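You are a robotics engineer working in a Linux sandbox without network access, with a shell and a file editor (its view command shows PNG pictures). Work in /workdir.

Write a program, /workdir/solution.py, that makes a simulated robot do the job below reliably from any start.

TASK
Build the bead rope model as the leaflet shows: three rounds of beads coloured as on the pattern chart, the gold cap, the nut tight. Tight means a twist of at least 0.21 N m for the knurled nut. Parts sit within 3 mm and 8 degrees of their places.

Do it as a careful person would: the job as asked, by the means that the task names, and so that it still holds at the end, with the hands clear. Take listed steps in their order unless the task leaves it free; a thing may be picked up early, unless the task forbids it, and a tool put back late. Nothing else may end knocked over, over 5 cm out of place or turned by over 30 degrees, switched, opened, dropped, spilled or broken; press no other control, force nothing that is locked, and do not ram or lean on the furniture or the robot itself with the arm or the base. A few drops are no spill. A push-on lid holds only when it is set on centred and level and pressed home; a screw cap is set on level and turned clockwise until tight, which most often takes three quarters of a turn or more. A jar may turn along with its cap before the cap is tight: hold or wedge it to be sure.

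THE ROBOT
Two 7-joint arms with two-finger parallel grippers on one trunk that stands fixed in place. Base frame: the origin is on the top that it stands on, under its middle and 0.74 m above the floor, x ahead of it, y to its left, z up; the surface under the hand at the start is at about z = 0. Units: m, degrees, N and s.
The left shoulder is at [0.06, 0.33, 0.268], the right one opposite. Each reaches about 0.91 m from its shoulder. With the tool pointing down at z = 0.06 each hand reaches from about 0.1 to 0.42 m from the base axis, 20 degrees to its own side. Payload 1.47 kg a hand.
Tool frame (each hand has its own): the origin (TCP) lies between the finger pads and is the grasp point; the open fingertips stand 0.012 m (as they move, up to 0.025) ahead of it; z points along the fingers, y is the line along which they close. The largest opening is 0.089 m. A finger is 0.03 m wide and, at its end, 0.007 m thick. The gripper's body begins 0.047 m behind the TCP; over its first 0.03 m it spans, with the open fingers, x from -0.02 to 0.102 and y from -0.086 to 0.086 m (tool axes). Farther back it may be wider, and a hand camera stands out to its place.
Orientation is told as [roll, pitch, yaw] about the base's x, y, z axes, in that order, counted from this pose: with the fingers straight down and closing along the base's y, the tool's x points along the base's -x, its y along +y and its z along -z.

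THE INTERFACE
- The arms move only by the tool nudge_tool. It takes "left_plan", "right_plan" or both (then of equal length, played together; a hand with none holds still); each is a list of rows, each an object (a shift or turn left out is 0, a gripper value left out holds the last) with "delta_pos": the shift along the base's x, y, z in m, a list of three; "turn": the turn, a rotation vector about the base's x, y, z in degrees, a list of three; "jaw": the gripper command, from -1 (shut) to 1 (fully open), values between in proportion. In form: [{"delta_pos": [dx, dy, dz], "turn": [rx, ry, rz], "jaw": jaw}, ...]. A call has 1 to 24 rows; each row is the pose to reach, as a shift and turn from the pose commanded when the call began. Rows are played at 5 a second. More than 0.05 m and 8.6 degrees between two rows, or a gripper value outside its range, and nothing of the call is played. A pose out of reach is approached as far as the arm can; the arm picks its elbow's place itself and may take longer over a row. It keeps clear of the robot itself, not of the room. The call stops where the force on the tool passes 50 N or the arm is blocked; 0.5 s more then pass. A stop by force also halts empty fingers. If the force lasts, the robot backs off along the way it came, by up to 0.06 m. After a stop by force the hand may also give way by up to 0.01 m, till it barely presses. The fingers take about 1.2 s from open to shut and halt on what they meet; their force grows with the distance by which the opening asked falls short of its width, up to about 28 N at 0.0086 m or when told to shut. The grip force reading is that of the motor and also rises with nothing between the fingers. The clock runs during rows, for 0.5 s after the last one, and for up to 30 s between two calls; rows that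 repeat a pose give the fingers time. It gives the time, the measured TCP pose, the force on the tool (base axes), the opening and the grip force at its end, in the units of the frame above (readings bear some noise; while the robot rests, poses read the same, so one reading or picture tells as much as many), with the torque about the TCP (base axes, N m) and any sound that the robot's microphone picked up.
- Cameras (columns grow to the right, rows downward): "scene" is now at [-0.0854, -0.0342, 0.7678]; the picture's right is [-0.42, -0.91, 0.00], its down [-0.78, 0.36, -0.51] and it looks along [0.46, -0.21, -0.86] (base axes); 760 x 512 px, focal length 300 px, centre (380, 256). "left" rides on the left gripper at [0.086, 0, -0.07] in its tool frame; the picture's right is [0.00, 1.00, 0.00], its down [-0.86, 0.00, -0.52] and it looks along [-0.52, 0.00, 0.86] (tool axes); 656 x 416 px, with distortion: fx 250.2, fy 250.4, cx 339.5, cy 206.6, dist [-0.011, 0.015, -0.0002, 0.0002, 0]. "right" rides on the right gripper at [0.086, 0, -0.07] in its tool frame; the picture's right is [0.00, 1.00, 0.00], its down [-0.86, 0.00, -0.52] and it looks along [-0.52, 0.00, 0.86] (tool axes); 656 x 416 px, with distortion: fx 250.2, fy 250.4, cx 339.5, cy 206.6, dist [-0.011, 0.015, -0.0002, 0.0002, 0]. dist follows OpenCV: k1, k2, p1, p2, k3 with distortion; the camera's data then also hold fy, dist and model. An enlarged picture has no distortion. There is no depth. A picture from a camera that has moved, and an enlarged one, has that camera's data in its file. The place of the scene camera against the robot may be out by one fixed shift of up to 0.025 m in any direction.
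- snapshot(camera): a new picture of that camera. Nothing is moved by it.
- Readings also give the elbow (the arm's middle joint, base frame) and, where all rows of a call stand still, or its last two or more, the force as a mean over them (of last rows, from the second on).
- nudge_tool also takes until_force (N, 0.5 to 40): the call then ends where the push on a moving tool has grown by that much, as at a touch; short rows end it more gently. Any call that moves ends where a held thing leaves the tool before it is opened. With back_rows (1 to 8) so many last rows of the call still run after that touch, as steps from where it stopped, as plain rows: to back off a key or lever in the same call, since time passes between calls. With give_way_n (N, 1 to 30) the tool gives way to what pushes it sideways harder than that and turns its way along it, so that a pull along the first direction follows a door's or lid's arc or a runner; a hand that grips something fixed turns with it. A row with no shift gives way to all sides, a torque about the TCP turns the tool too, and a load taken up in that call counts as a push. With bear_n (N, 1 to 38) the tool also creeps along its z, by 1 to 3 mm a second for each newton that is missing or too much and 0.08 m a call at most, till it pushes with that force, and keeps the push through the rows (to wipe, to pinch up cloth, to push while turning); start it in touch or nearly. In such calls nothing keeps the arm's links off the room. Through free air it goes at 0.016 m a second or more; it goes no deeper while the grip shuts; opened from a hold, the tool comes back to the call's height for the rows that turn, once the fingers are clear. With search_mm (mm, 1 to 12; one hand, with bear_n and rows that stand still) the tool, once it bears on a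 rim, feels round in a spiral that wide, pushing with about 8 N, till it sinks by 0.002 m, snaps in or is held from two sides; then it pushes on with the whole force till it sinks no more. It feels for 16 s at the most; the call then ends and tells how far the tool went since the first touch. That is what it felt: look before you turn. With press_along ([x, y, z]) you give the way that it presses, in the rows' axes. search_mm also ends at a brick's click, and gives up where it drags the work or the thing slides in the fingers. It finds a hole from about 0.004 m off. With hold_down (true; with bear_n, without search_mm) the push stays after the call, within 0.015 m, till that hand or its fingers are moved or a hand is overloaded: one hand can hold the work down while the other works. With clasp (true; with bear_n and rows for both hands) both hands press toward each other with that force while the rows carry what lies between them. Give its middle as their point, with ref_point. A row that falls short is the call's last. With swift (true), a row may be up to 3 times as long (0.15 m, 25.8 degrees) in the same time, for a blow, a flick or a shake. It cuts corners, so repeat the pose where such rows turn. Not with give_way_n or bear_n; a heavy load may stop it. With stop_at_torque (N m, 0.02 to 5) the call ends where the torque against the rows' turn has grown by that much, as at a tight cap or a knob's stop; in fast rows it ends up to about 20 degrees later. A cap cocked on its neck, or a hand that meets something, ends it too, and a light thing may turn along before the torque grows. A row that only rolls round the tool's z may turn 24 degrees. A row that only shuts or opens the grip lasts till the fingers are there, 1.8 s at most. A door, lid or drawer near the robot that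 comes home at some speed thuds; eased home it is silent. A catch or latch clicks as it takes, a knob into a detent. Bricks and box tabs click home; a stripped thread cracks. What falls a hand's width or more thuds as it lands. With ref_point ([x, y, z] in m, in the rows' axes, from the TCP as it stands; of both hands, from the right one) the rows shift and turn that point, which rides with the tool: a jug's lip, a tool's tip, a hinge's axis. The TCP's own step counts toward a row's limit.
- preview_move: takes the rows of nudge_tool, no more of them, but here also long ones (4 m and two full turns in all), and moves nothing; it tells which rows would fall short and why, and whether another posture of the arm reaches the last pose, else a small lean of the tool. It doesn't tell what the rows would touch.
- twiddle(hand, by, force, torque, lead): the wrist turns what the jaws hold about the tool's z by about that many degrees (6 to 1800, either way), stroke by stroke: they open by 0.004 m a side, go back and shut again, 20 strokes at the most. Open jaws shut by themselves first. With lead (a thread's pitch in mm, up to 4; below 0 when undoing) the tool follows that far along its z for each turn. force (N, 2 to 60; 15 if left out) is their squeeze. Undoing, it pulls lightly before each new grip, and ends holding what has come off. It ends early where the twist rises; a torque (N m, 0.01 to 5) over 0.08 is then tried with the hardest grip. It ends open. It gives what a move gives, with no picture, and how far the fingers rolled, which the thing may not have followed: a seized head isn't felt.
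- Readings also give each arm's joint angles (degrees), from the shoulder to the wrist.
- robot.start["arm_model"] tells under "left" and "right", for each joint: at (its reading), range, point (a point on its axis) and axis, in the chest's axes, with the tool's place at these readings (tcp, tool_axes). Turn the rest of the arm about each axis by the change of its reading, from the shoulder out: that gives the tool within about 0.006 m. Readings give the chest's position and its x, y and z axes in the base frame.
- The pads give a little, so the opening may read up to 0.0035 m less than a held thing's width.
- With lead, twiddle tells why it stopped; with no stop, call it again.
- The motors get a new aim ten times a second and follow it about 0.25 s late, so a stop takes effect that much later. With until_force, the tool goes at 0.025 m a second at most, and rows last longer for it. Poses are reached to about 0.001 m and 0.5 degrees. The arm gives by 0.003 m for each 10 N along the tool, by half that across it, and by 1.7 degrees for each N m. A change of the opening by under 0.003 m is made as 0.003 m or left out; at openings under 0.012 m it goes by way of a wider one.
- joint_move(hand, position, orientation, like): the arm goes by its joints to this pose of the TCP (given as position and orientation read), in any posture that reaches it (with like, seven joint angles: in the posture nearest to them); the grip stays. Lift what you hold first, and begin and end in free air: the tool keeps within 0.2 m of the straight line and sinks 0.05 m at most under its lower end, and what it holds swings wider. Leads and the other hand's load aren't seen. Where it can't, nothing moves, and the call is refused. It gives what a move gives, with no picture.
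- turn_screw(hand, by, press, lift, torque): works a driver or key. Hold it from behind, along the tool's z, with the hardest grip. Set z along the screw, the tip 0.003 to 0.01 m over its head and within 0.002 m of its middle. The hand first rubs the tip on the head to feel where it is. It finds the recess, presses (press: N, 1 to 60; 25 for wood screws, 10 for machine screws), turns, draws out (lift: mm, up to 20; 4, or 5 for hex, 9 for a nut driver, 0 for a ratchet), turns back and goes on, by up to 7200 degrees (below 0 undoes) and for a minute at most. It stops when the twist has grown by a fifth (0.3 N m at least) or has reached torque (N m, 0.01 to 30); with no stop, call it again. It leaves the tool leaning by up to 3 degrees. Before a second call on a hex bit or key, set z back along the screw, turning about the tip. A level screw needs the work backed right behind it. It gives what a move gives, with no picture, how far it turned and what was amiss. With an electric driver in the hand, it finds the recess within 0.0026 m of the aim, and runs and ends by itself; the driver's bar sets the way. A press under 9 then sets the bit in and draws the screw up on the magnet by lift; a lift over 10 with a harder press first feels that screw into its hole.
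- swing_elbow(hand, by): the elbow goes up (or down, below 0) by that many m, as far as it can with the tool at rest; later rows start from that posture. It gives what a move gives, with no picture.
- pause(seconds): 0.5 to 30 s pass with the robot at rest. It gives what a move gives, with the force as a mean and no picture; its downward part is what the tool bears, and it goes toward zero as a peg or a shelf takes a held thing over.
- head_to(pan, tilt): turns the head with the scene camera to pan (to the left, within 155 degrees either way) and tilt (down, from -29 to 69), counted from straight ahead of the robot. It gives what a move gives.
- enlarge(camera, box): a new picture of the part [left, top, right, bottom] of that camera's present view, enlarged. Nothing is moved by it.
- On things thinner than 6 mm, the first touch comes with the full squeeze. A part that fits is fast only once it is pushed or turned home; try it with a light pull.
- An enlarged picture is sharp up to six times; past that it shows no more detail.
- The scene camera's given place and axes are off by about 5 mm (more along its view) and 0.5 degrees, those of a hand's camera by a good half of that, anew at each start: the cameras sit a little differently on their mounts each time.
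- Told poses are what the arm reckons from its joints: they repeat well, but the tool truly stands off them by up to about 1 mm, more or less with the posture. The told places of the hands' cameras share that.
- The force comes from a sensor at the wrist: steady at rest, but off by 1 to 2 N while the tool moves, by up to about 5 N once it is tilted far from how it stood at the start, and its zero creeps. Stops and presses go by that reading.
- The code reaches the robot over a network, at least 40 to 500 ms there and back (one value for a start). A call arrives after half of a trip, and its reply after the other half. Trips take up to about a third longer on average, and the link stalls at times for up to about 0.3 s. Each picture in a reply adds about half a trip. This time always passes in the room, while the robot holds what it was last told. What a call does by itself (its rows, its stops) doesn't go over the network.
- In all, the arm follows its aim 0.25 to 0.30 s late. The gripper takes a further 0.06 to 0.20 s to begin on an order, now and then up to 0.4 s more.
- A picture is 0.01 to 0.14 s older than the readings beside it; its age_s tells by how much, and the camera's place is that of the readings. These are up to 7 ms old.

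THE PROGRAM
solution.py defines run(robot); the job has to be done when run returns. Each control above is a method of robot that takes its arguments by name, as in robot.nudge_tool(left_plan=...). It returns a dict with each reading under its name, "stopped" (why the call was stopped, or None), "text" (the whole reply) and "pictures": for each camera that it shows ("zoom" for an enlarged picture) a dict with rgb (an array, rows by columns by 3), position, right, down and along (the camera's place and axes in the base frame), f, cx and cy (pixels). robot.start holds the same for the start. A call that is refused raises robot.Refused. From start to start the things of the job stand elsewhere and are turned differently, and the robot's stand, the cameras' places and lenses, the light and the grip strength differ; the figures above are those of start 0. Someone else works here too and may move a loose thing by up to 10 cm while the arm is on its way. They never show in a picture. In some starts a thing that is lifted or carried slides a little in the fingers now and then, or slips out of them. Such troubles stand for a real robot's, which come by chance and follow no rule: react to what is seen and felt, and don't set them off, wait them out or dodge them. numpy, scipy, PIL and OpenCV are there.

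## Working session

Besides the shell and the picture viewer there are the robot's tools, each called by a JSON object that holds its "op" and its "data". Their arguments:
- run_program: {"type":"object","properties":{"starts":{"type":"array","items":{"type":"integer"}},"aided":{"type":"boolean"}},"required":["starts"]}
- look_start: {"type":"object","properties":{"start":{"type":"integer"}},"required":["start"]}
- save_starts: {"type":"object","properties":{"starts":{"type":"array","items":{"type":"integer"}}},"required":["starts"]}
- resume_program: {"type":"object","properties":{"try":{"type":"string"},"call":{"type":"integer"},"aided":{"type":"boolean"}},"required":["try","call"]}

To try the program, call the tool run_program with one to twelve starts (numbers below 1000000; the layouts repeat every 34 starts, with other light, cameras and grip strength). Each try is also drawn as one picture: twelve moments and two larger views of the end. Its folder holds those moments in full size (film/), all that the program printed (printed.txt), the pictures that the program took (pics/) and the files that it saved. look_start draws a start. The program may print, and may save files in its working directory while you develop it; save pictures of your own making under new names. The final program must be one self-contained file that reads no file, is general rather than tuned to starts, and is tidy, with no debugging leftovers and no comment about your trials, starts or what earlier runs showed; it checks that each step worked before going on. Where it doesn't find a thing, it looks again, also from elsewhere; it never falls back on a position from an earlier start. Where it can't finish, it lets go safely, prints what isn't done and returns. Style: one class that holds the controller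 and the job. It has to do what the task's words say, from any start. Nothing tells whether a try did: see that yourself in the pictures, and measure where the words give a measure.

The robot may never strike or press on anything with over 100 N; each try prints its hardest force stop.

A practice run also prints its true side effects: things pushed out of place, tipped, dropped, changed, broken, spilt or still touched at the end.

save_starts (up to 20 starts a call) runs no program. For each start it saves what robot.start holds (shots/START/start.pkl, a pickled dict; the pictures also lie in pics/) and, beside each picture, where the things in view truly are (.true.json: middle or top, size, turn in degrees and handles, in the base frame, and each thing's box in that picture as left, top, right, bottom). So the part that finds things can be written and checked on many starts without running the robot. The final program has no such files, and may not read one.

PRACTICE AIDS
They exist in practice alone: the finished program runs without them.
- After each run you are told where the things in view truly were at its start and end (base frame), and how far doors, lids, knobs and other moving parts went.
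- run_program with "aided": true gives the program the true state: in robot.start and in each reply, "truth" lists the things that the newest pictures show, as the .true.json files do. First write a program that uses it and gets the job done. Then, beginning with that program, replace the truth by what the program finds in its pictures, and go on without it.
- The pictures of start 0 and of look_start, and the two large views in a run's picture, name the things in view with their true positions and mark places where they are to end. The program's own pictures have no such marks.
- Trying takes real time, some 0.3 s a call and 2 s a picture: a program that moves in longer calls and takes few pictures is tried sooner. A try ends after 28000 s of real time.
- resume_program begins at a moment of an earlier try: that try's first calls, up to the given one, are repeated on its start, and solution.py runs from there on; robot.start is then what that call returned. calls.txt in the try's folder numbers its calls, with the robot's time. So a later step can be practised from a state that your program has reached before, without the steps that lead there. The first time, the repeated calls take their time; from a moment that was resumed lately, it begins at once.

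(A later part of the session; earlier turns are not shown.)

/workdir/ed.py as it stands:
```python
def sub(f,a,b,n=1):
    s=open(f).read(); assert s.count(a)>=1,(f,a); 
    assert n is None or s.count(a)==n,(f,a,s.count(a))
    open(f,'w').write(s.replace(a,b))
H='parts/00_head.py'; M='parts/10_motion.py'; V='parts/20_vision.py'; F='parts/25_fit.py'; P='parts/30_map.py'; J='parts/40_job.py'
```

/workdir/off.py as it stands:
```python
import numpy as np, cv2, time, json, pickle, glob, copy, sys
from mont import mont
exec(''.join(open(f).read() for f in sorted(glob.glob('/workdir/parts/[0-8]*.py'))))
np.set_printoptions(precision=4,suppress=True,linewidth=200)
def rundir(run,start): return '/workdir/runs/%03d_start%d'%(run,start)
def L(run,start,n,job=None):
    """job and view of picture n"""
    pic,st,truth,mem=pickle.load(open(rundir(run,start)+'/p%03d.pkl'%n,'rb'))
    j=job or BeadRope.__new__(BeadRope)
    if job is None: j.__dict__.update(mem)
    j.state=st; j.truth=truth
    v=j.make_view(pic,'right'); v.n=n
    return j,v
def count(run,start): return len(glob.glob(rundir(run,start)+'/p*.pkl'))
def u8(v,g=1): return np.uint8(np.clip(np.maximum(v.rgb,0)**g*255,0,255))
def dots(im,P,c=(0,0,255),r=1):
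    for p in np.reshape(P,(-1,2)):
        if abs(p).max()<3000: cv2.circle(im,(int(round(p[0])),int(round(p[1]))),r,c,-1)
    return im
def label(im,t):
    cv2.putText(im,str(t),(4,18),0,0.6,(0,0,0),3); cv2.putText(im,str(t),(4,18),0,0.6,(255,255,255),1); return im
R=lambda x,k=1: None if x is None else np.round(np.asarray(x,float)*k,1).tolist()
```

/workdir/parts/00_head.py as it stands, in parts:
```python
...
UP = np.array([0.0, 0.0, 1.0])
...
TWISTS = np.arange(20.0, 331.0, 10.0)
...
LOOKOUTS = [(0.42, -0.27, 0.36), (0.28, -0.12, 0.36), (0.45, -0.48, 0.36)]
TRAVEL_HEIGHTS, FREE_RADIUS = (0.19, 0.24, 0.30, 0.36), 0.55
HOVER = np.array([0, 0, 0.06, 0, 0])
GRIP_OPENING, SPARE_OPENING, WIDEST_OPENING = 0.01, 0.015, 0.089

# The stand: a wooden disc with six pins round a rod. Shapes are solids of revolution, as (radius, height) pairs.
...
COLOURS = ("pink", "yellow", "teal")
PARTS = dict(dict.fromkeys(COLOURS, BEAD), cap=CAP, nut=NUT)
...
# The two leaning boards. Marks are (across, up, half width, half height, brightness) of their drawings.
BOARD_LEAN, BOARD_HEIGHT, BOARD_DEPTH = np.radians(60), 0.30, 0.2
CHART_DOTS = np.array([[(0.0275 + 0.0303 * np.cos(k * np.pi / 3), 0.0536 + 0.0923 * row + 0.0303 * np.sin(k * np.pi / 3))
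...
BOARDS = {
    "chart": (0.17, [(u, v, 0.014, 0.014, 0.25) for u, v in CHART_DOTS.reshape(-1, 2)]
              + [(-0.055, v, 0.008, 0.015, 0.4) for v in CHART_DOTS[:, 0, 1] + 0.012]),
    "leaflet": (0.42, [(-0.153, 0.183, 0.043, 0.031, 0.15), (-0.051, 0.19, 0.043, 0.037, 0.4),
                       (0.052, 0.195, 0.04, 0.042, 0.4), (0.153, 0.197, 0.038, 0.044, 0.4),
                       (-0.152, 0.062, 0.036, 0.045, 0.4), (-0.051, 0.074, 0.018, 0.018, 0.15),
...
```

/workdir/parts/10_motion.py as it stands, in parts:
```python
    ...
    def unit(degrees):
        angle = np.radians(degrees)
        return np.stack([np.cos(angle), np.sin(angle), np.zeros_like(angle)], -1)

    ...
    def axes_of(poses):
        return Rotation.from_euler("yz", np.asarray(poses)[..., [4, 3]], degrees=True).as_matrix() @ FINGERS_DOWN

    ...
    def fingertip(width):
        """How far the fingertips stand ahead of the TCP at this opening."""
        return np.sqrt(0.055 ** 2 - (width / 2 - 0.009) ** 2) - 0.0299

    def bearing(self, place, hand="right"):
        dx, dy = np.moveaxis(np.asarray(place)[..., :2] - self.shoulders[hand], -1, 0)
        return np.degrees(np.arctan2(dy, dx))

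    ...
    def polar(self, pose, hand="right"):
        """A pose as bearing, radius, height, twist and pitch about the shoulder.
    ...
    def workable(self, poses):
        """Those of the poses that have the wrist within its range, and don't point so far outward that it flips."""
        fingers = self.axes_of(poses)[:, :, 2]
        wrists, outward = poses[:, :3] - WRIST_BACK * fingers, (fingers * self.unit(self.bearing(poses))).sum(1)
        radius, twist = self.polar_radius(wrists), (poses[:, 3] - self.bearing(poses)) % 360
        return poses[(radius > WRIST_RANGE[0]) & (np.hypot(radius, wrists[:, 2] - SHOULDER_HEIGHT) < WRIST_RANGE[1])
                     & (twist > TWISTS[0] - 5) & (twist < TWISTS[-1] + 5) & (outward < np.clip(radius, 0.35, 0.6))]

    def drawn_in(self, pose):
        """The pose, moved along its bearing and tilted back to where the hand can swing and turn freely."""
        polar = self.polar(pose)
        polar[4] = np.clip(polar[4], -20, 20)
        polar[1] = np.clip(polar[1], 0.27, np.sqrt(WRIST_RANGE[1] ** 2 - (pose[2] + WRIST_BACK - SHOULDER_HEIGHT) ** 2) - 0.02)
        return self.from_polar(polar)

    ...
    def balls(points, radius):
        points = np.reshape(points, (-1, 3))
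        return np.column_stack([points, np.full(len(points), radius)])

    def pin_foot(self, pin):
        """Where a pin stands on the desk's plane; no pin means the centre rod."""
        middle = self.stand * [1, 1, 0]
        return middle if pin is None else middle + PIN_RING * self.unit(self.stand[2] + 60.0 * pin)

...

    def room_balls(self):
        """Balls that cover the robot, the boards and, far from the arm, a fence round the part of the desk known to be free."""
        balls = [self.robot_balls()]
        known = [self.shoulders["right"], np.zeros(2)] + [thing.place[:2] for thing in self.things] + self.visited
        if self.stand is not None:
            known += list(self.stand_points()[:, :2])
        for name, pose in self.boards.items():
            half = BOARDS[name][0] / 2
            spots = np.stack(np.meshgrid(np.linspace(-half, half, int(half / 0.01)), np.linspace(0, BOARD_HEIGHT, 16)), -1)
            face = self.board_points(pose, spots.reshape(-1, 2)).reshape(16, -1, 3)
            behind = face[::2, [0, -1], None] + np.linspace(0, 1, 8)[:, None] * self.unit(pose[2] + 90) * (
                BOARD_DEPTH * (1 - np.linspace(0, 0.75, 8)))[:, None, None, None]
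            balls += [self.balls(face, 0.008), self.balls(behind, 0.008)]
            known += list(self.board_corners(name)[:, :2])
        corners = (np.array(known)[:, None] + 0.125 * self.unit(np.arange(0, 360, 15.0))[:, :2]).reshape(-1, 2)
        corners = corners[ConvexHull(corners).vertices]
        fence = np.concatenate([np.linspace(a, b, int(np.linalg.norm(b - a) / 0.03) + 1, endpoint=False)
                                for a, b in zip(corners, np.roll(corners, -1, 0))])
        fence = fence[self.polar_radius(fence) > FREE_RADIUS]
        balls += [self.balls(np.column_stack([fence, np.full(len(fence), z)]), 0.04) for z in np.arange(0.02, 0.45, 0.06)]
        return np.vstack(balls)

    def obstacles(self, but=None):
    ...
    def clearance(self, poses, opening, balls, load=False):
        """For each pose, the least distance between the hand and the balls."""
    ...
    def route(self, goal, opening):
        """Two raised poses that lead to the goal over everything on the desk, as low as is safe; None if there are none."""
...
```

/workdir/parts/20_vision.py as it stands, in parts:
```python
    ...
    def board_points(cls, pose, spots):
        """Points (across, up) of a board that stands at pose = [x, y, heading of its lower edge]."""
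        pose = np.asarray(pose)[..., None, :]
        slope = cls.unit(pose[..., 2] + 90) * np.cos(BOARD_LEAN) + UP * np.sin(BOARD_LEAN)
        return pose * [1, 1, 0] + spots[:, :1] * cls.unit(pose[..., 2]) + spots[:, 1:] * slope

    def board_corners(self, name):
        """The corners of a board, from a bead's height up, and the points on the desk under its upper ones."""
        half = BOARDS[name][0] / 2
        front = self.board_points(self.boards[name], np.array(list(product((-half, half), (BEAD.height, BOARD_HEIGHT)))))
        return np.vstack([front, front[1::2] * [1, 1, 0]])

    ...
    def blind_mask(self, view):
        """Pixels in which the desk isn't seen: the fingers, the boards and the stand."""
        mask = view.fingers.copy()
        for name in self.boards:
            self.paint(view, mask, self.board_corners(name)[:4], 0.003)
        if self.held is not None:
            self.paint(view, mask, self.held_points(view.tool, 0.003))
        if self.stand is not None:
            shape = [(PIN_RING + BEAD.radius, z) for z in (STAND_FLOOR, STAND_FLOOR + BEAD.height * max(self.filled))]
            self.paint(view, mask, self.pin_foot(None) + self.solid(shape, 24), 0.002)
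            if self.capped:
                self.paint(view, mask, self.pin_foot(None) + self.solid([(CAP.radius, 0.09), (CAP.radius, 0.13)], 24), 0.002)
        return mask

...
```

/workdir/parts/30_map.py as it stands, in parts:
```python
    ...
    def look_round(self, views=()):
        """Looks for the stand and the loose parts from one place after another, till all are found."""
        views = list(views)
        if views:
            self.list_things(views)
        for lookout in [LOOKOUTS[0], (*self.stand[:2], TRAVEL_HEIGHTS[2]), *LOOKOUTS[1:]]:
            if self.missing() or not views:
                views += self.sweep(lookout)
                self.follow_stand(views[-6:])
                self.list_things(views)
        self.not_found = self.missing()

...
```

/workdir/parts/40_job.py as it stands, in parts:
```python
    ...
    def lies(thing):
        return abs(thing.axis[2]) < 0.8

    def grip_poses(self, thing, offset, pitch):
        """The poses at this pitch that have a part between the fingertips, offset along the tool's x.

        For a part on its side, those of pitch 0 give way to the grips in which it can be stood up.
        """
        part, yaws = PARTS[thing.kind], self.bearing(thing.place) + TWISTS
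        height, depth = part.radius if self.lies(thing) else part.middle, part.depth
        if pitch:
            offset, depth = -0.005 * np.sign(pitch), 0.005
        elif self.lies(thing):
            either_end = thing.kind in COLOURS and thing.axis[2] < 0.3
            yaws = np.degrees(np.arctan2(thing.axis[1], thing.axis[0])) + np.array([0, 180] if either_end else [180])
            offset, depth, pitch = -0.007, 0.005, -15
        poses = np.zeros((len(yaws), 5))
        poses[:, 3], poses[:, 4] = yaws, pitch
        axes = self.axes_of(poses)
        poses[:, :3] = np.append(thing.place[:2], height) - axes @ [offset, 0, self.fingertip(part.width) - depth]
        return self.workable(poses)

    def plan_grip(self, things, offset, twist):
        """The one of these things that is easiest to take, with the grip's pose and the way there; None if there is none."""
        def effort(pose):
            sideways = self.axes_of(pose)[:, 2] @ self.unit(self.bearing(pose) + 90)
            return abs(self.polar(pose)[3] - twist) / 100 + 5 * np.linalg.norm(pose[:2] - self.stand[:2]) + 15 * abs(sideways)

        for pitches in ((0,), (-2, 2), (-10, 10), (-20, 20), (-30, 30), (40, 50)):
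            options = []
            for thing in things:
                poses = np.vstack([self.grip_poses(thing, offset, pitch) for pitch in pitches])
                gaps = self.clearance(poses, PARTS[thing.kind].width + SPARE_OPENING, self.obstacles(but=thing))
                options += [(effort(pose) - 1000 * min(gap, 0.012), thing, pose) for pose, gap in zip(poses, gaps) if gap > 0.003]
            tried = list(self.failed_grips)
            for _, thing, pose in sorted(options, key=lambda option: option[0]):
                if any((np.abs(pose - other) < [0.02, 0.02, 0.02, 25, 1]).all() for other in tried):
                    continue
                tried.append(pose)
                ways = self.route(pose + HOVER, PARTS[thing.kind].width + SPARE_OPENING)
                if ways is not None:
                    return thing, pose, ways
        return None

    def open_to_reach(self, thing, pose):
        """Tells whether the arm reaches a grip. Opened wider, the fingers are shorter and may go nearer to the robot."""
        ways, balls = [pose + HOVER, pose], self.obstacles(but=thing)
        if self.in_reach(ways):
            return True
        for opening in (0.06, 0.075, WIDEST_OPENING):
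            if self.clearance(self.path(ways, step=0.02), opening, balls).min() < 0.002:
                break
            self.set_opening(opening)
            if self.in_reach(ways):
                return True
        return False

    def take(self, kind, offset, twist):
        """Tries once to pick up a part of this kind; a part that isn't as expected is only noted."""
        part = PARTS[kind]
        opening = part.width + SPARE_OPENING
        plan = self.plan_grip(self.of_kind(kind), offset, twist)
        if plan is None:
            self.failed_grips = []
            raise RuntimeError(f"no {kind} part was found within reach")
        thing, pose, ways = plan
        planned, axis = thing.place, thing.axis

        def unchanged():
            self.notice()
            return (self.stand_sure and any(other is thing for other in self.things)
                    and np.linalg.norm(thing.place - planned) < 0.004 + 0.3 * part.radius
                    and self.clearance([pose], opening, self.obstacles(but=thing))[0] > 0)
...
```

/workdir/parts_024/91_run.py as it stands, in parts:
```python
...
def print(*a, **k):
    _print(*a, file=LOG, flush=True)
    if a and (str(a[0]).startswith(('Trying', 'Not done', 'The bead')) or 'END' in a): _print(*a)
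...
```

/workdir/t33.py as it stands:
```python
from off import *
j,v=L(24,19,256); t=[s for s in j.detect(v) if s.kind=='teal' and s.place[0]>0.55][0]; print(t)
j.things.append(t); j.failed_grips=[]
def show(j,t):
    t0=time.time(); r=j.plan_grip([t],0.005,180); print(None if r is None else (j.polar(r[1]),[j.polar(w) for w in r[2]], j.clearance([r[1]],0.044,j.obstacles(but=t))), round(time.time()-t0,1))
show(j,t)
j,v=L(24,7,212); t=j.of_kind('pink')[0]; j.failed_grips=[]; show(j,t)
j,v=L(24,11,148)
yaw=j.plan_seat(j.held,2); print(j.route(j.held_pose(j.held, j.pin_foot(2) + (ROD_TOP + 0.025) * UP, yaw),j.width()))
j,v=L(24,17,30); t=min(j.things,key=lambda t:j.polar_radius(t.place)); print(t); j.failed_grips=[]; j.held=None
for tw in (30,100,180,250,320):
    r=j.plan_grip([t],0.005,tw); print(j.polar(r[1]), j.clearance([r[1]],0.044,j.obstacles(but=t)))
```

```bash
cd /workdir; python3 - <<'E'
from ed import *
sub(J,'''        for pitches in ((0,), (-2, 2), (-10, 10), (-20, 20), (-30, 30), (40, 50)):
''','''        for pitches, least in [(pitches, 0.003) for pitches in GRIP_PITCHES] + [(sum(GRIP_PITCHES, ()), -BOARD_PADDING)]:
''')
sub(J,'if gap > 0.003]','if gap > least]')
sub(H,'HOVER = np.array([0, 0, 0.06, 0, 0])\n','HOVER = np.array([0, 0, 0.06, 0, 0])\nGRIP_PITCHES = ((0,), (-2, 2), (-10, 10), (-20, 20), (-30, 30), (40, 50))\n')
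sub(H,'BOARD_LEAN, BOARD_HEIGHT, BOARD_DEPTH = np.radians(60), 0.30, 0.2','BOARD_LEAN, BOARD_HEIGHT, BOARD_DEPTH, BOARD_PADDING = np.radians(60), 0.30, 0.2, 0.008')
sub(M,'[self.balls(face, 0.008), self.balls(behind, 0.008)]','[self.balls(face, BOARD_PADDING), self.balls(behind, BOARD_PADDING)]')
E
cat > t36.py <<'E'
# offline: grips + routes for beads touching boards, stand
from off import *
run,start,n=map(int,sys.argv[1:4])
j,v=L(run,start,n); j.not_found=0
j.things=[]; S=1400
im=np.full((1100,1300,3),255,np.uint8)
px=lambda p:(int((0.3-p[1])*S+20),int((0.9-p[0])*S+20))
for b in j.obstacles():
    if b[2]<0.02: cv2.circle(im,px(b),max(1,int(b[3]*S)),(180,180,180),1)
rng=np.random.default_rng(0); pts=[]
for name,pose in j.boards.items():
    h=BOARDS[name][0]/2; o=pose*[1,1,0]; e=j.unit(pose[2]); nn=j.unit(pose[2]+90)
    pts+=[o+e*u-nn*d for u in np.arange(-h,h+0.001,0.035) for d in (0.009,0.03)]
    pts+=[o+e*s*(h+d)+nn*w for s in (-1,1) for w in (0.0,0.04,0.08,0.12) for d in (0.013,0.035)]
pts+=[j.pin_foot(None)+r*j.unit(a) for r in (0.083,) for a in np.arange(0,360,20.)]
pts=[p for p in pts if np.linalg.norm(p[:2]-j.stand[:2])>0.082]
for p in pts:
    for k,axis in enumerate((j.unit(rng.uniform(0,360)),)):
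        t=SimpleNamespace(kind='pink',place=p+0.012*UP,axis=axis); j.things=[t]; j.failed_grips=[]; j.held=None
        r=j.plan_grip([t],0.005,180)
        g=None if r is None else j.clearance([r[1]],0.044,j.obstacles(but=t))[0]
        c=(255,0,0) if r is None else (0,160,0) if g>0.003 else (240,160,0)
        q=np.array(px(p))
        cv2.circle(im,tuple(map(int,q)),5,c,-1)
        if r is not None: cv2.putText(im,'%d/%d'%(r[1][4],g*1e3),(int(q[0])-12,int(q[1])+16),0,0.35,(0,0,0),1)
cv2.imwrite(sys.argv[4],im[:900,:,::-1])
E
rm -f v/a.png v/b.png; (time python3 t36.py 29 51 60 v/a.png) & python3 t36.py 26 7 60 v/b.png; wait
```

```text
real	0m5.759s
user	0m5.685s
sys	0m0.064s
```

View /workdir/v/a.png

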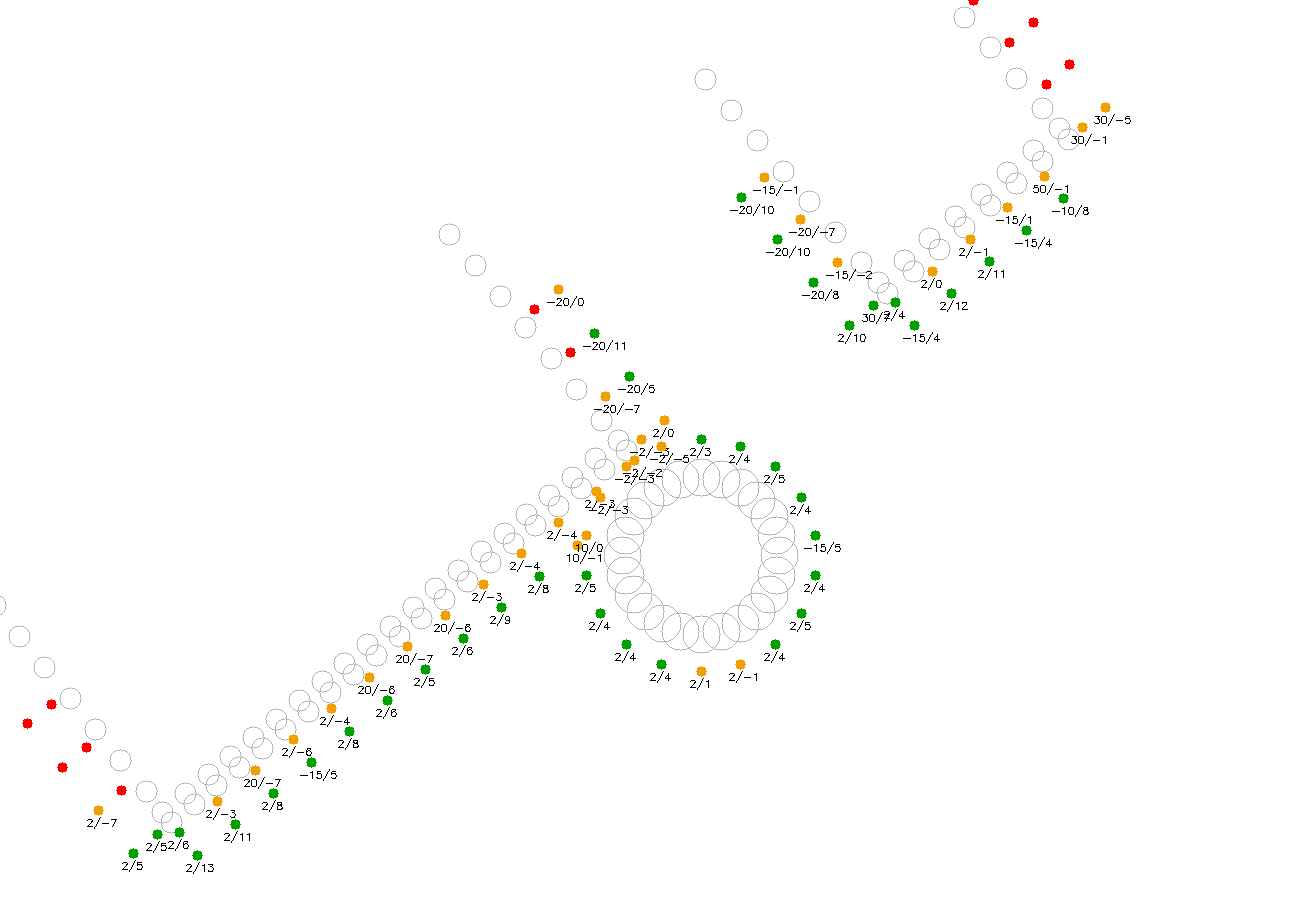

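View /workdir/v/b.png

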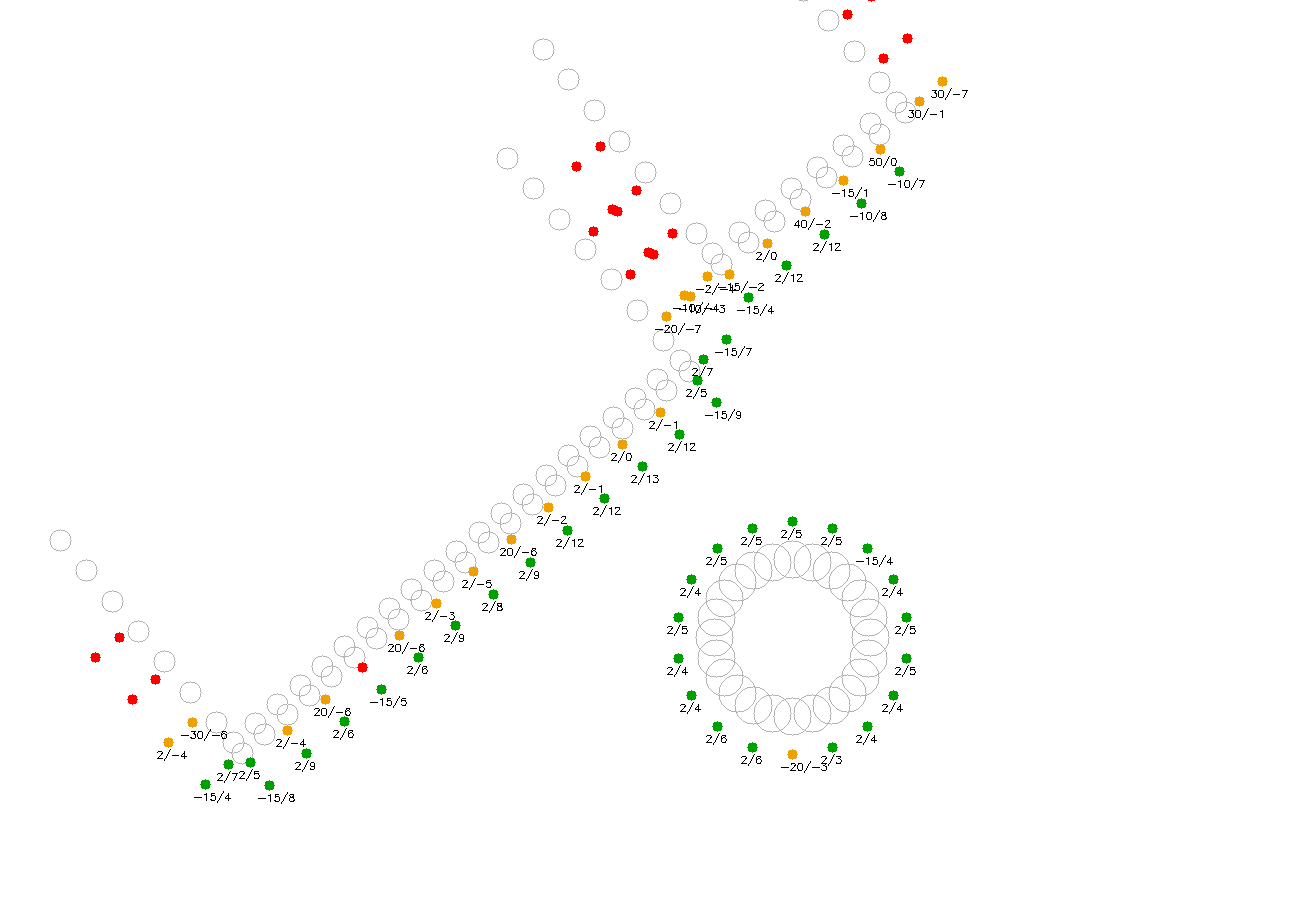

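```bash
cd /workdir; python3 - <<'E'
from ed import *
sub(J,'(sum(GRIP_PITCHES, ()), -BOARD_PADDING)','(sum(GRIP_PITCHES, ()), 0)')
sub(H,'BOARD_LEAN, BOARD_HEIGHT, BOARD_DEPTH, BOARD_PADDING = np.radians(60), 0.30, 0.2, 0.008','BOARD_LEAN, BOARD_HEIGHT, BOARD_DEPTH = np.radians(60), 0.30, 0.2')
s=open(M).read(); i=s.index('        for name, pose in self.boards.items():\n            half'); k=s.index('        corners = (np.array(known)')
s=s[:i]+'''        for name in self.boards:
            balls.append(self.board_balls(name))
            known += list(self.board_corners(name)[:, :2])
'''+s[k:]
s=s.replace('''    def room_balls(self):''','''    def board_balls(self, name):
        """Balls that cover a board: its face, closely near the desk, and the two sides of its prop."""
        def face(half, count, heights):
            return self.board_points(self.boards[name], np.array(list(product(np.linspace(-half, half, count), heights))))

        half, back = BOARDS[name][0] / 2, self.unit(self.boards[name][2] + 90)
        sides = face(half - 0.008, 2, np.linspace(0, BOARD_HEIGHT, 12))
        depths = (BOARD_DEPTH - 0.6 * sides[:, 2:]) * np.linspace(0.2, 1, 8)
        return np.vstack([self.balls(face(half, int(half / 0.004), np.arange(0, 0.05, 0.004)), 0.002),
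                          self.balls(face(half, int(half / 0.01), np.linspace(0.06, BOARD_HEIGHT, 13)), 0.008),
                          self.balls(sides[:, None] + depths[..., None] * back, 0.008)])

    def room_balls(self):''')
open(M,'w').write(s)
sub(P,'''        for lookout in [LOOKOUTS[0], (*self.stand[:2], TRAVEL_HEIGHTS[2]), *LOOKOUTS[1:]]:
''','''        over = [self.drawn_in(np.array([x, y, TRAVEL_HEIGHTS[2], 0, 0]))[:3] for x, y, _ in [self.stand, *self.boards.values()]]
        for lookout in [LOOKOUTS[0], over[0], *LOOKOUTS[1:], *over[1:]]:
''')
sub(J,'''            self.failed_grips = []
            raise RuntimeError(f"no {kind}''','''            self.things, self.failed_grips = [thing for thing in self.things if thing.kind != kind], []
            raise RuntimeError(f"no {kind}''')
E
rm -f v/a.png v/b.png; (time python3 t36.py 29 51 60 v/b.png) & python3 t36.py 26 7 60 v/c.png; wait; python3 -c "
import cv2,numpy as np
cv2.imwrite('v/a.png',np.hstack([cv2.imread('v/b.png')[:,:1150],cv2.imread('v/c.png')[:,:1000]]))"; python3 t33.py | head -2
```

```text
namespace(kind='teal', axis=array([0., 0., 1.]), votes=1, range=np.float64(0.4021671863740238), place=array([ 0.6089, -0.1707,  0.012 ]))
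None 0.2
real	0m8.190s
user	0m8.063s
sys	0m0.056s
```

View /workdir/v/a.png

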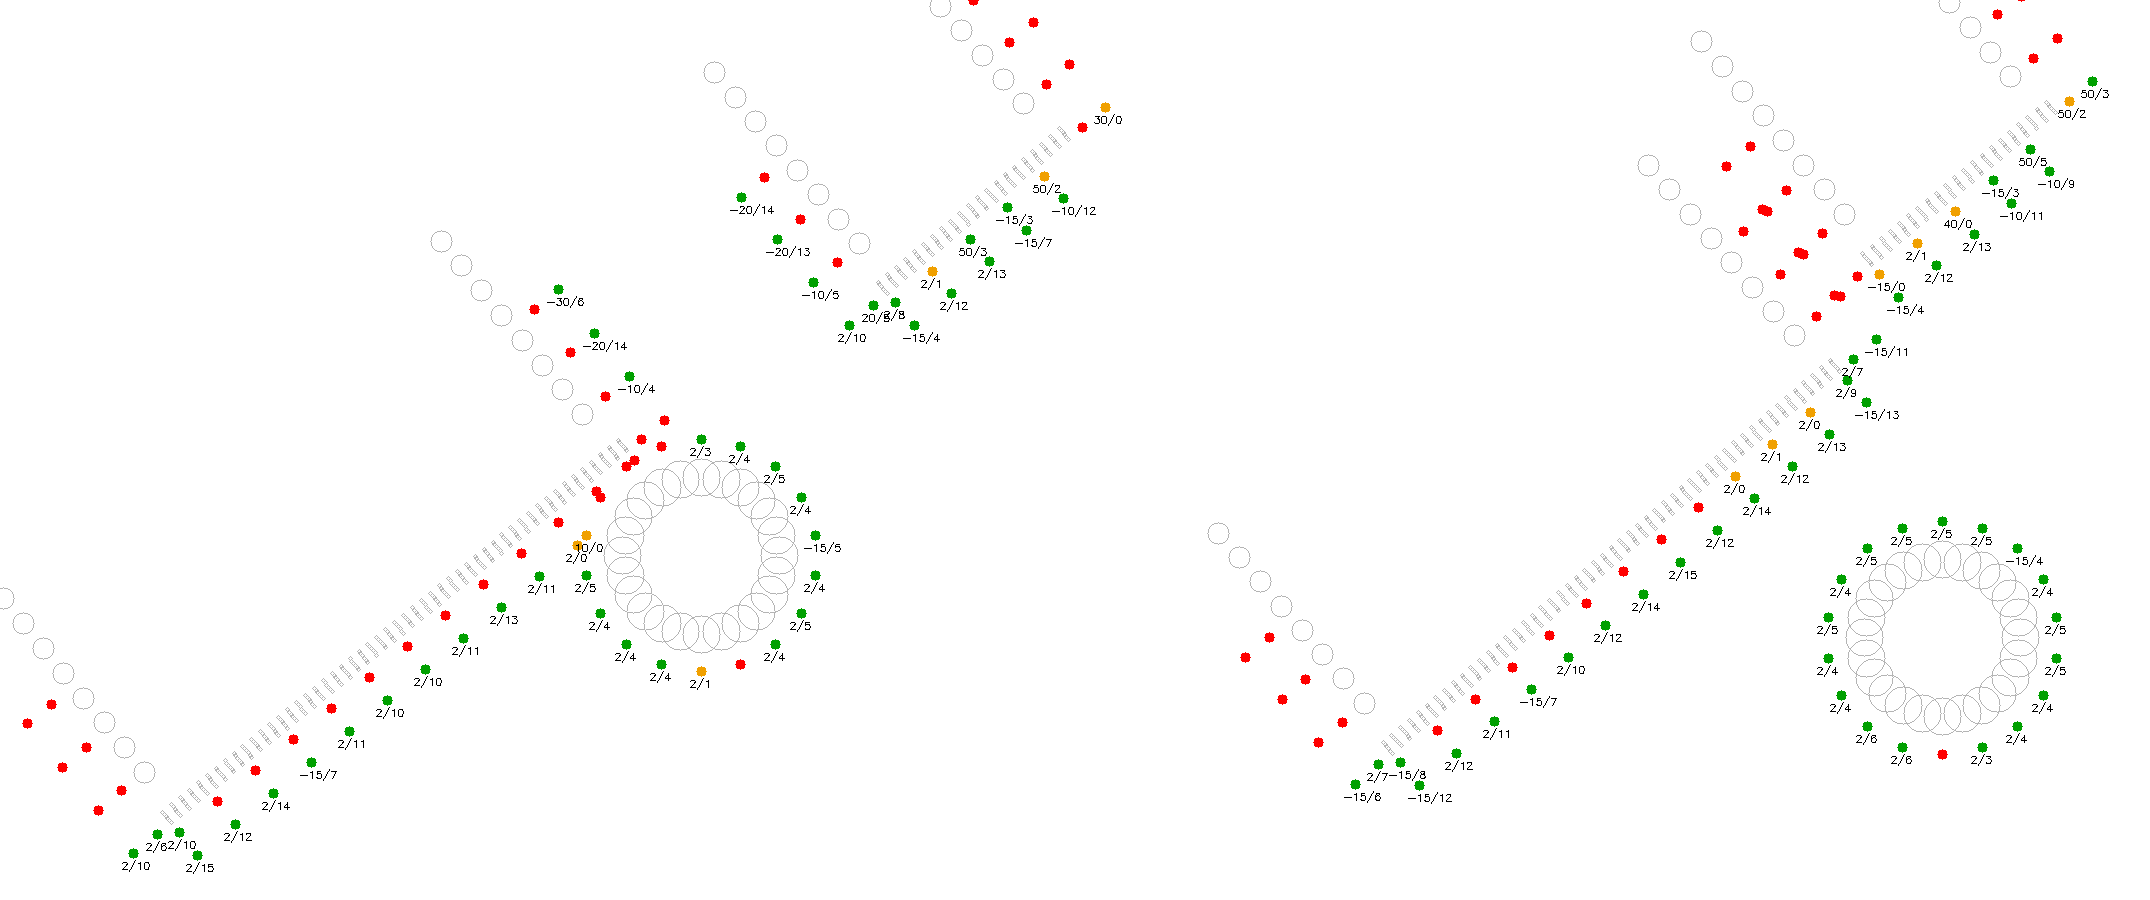

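```bash
cd /workdir; python3 - <<'E'
from ed import *
s=open(J).read(); i=s.index('    def grip_poses('); k=s.index('    def open_to_reach(')
s=s[:i]+'''    def grip_poses(self, thing, yaws, grips, depth=0.005):
        """The workable poses that have a part between the fingertips; a grip is a pitch and an offset along the tool's x."""
        part, poses = PARTS[thing.kind], []
        middle = np.append(thing.place[:2], part.radius if self.lies(thing) else part.middle)
        for yaw, (pitch, offset) in product(yaws, grips):
            axes = self.axes_of([0, 0, 0, yaw, pitch])
            if middle[2] + (axes @ [-offset, 0, depth])[2] > 0.015 * abs(axes[2, 0]):
                poses.append([*(middle - axes @ [offset, 0, self.fingertip(part.width) - depth]), yaw, pitch])
        return self.workable(np.reshape(poses, (-1, 5)))

    def grips(self, thing, offset):
        """Groups of poses for taking a part, from the best (upright, or so that it can be stood up) to the last resort."""
        yaws = self.bearing(thing.place) + TWISTS
        if self.lies(thing):
            ends = np.array([0, 180] if thing.kind in COLOURS and thing.axis[2] < 0.3 else [180])
            yield self.grip_poses(thing, np.degrees(np.arctan2(thing.axis[1], thing.axis[0])) + ends, [(-15, -0.007)])
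        else:
            yield self.grip_poses(thing, yaws, [(0, offset)], PARTS[thing.kind].depth)
        for pitches in ((-2, 2), (-10, 10), (-20, 20), (-30, 30), (40, 50)):
            yield self.grip_poses(thing, yaws, [(pitch, -0.005 * np.sign(pitch)) for pitch in pitches])
        yield self.grip_poses(thing, yaws, list(product(range(-30, 51, 10), (-0.011, 0.011))))

    def plan_grip(self, things, offset, twist):
        """The one of these things that is easiest to take, with the grip's pose and the way there; None if there is none."""
        def effort(pose):
            sideways = self.axes_of(pose)[:, 2] @ self.unit(self.bearing(pose) + 90)
            return abs(self.polar(pose)[3] - twist) / 100 + 5 * np.linalg.norm(pose[:2] - self.stand[:2]) + 15 * abs(sideways)

        for least, *groups in zip([0.003] * 6 + [0], *(self.grips(thing, offset) for thing in things)):
            options = []
            for thing, poses in zip(things, groups):
                gaps = self.clearance(poses, PARTS[thing.kind].width + SPARE_OPENING, self.obstacles(but=thing))
                options += [(effort(pose) - 1000 * min(gap, 0.012), thing, pose) for pose, gap in zip(poses, gaps) if gap > least]
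            tried = list(self.failed_grips)
            for _, thing, pose in sorted(options, key=lambda option: option[0]):
                if any((np.abs(pose - other) < [0.02, 0.02, 0.02, 25, 1]).all() for other in tried):
                    continue
                tried.append(pose)
                ways = self.route(pose + HOVER, PARTS[thing.kind].width + SPARE_OPENING)
                if ways is not None:
                    return thing, pose, ways
        return None

'''+s[k:]
open(J,'w').write(s)
sub(H,'GRIP_PITCHES = ((0,), (-2, 2), (-10, 10), (-20, 20), (-30, 30), (40, 50))\n','')
E
rm -f v/a.png v/b.png; (time python3 t36.py 29 51 60 v/b.png) & python3 t36.py 26 7 60 v/c.png; wait; python3 -c "
import cv2,numpy as np
cv2.imwrite('v/a.png',np.hstack([cv2.imread('v/b.png')[:,:1150],cv2.imread('v/c.png')[:,:1000]]))"; python3 t33.py | head -2; python3 -c "
from off import *
j,v=L(29,51,60); print(j.workable(np.zeros((0,5))))"
```

```text
namespace(kind='teal', axis=array([0., 0., 1.]), votes=1, range=np.float64(0.4021671863740238), place=array([ 0.6089, -0.1707,  0.012 ]))
None 0.2
[]
real	0m9.890s
user	0m9.695s
sys	0m0.068s
```

View /workdir/v/a.png

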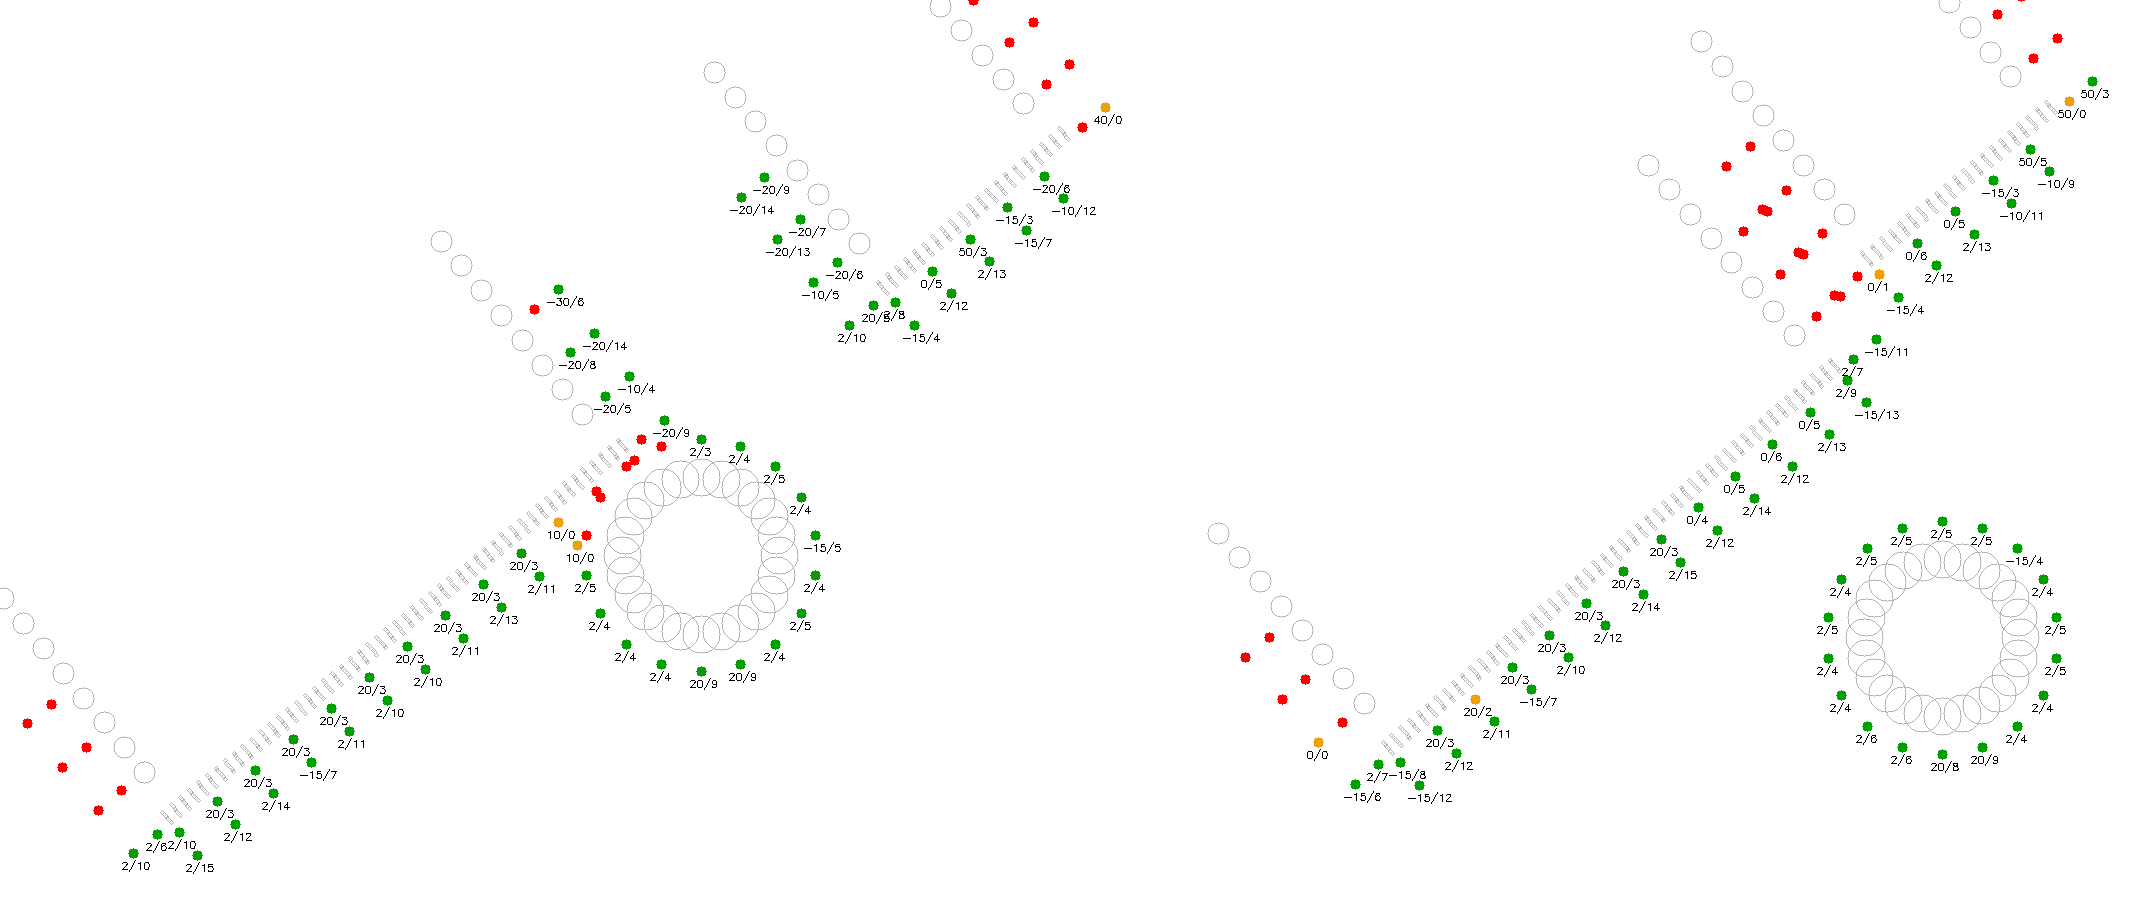

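```bash
cd /workdir; cat t29.py; rm -f v/a.png; python3 t29.py; sed -n '/TEST DROP nut/,$p' runs/024_start13/log.txt | cut -c1-170 | head -24
```

```text
from off import *
ims=[]
for k in [(24,13,n) for n in (213,216,219,222,225,228,237,240,243,246)]+[(21,12,143),(21,18,150)]:
    j,v=L(*k)
    th=min(j.things,key=lambda t:np.linalg.norm(t.place[:2]-j.pose()[:2]))
    c=j.project(v,th.place); r=0.024*j.scale(v,th.place)
    M=np.array([[110/r,0,110-c[0]*110/r],[0,110/r,110-c[1]*110/r]])
    t=[t for t in j.truth if 'nut' in t['name']]
    ims.append(label(cv2.warpAffine(u8(v,0.6),M,(220,220),flags=cv2.INTER_CUBIC),'%d %s'%(k[2],t and (t[0]['tilt'],t[0]['yaw']))))
    print(t)
mont(ims,'v/a.png',6,1)
[]
[]
[]
[]
[]
[]
[]
[]
[]
[]
[]
[]
Trying again: TEST DROP nut nut
1274.0 c1056 p210 recover (1, [357.6, -161.4, -24.0])
1274.0 c1056 p210 plan_grip ('nut', [417.6, -83.9], [190.0, 0.0], [0.2, 0.19], 0.0)
1282.6 c1064 p213 fit_resting (0.66, [-1.3, -1.4], [-0.6, 0.5, 0.6])
1282.6 c1064 p213 take (0.0452, None)
1282.6 c1064 p213 plan_grip ('nut', [417.8, -83.5], [180.0, 2.0], [0.19, 0.19], 0.0)
1290.0 c1072 p216 fit_resting (0.64, [-3.6, -1.4], [1.0, -0.1, 0.1])
1290.0 c1072 p216 take (0.0452, None)
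1290.0 c1072 p216 plan_grip ('nut', [415.1, -83.0], [209.7, 2.0], [0.19, 0.19], 0.0)
1296.2 c1080 p219 fit_resting (0.68, [0.1, -1.2], [-0.5, 0.6, 0.6])
1296.2 c1080 p219 take (0.0452, None)
1296.2 c1080 p219 plan_grip ('nut', [418.2, -83.7], [200.2, -2.0], [0.19, 0.19], 0.0)
1302.8 c1088 p222 fit_resting (0.6, [-0.8, -1.6], [-0.6, 0.5, 0.6])
1310.1 c1092 p222 take (0.0316, [4.5, -0.0, 20.4])
1310.1 c1092 p222 plan_rest ([284.3, 53.5, 31.4], [180.0, 0.0], 6.6, [0.7, -7.6, -6.4])
1318.5 REPLY nudge_tool stopped in row 12 (right hand): the force on the tool changed by as much as was asked; the None | right_position: [0.2848, 0.0534, 0.0348] / right
1321.1 c1099 p222 put_down (1, [357.6, -161.4, -24.0])
1321.1 c1099 p222 plan_grip ('nut', [287.1, 57.2], [180.0, 0.0], [0.19, 0.19], 0.0)
1326.0 c1107 p225 fit_resting (0.64, [-1.5, -1.5], [-0.5, 0.6, 0.7])
1326.0 c1107 p225 take (0.046, None)
1326.0 c1107 p225 plan_grip ('nut', [288.7, 57.9], [247.9, -15.0], [0.19, 0.19], 0.0)
1334.4 c1116 p228 fit_resting NONE
1334.4 c1116 p228 take (0.046, None)
1356.0 c1133 p234 look_round (1, [357.6, -161.4, -24.0])
```

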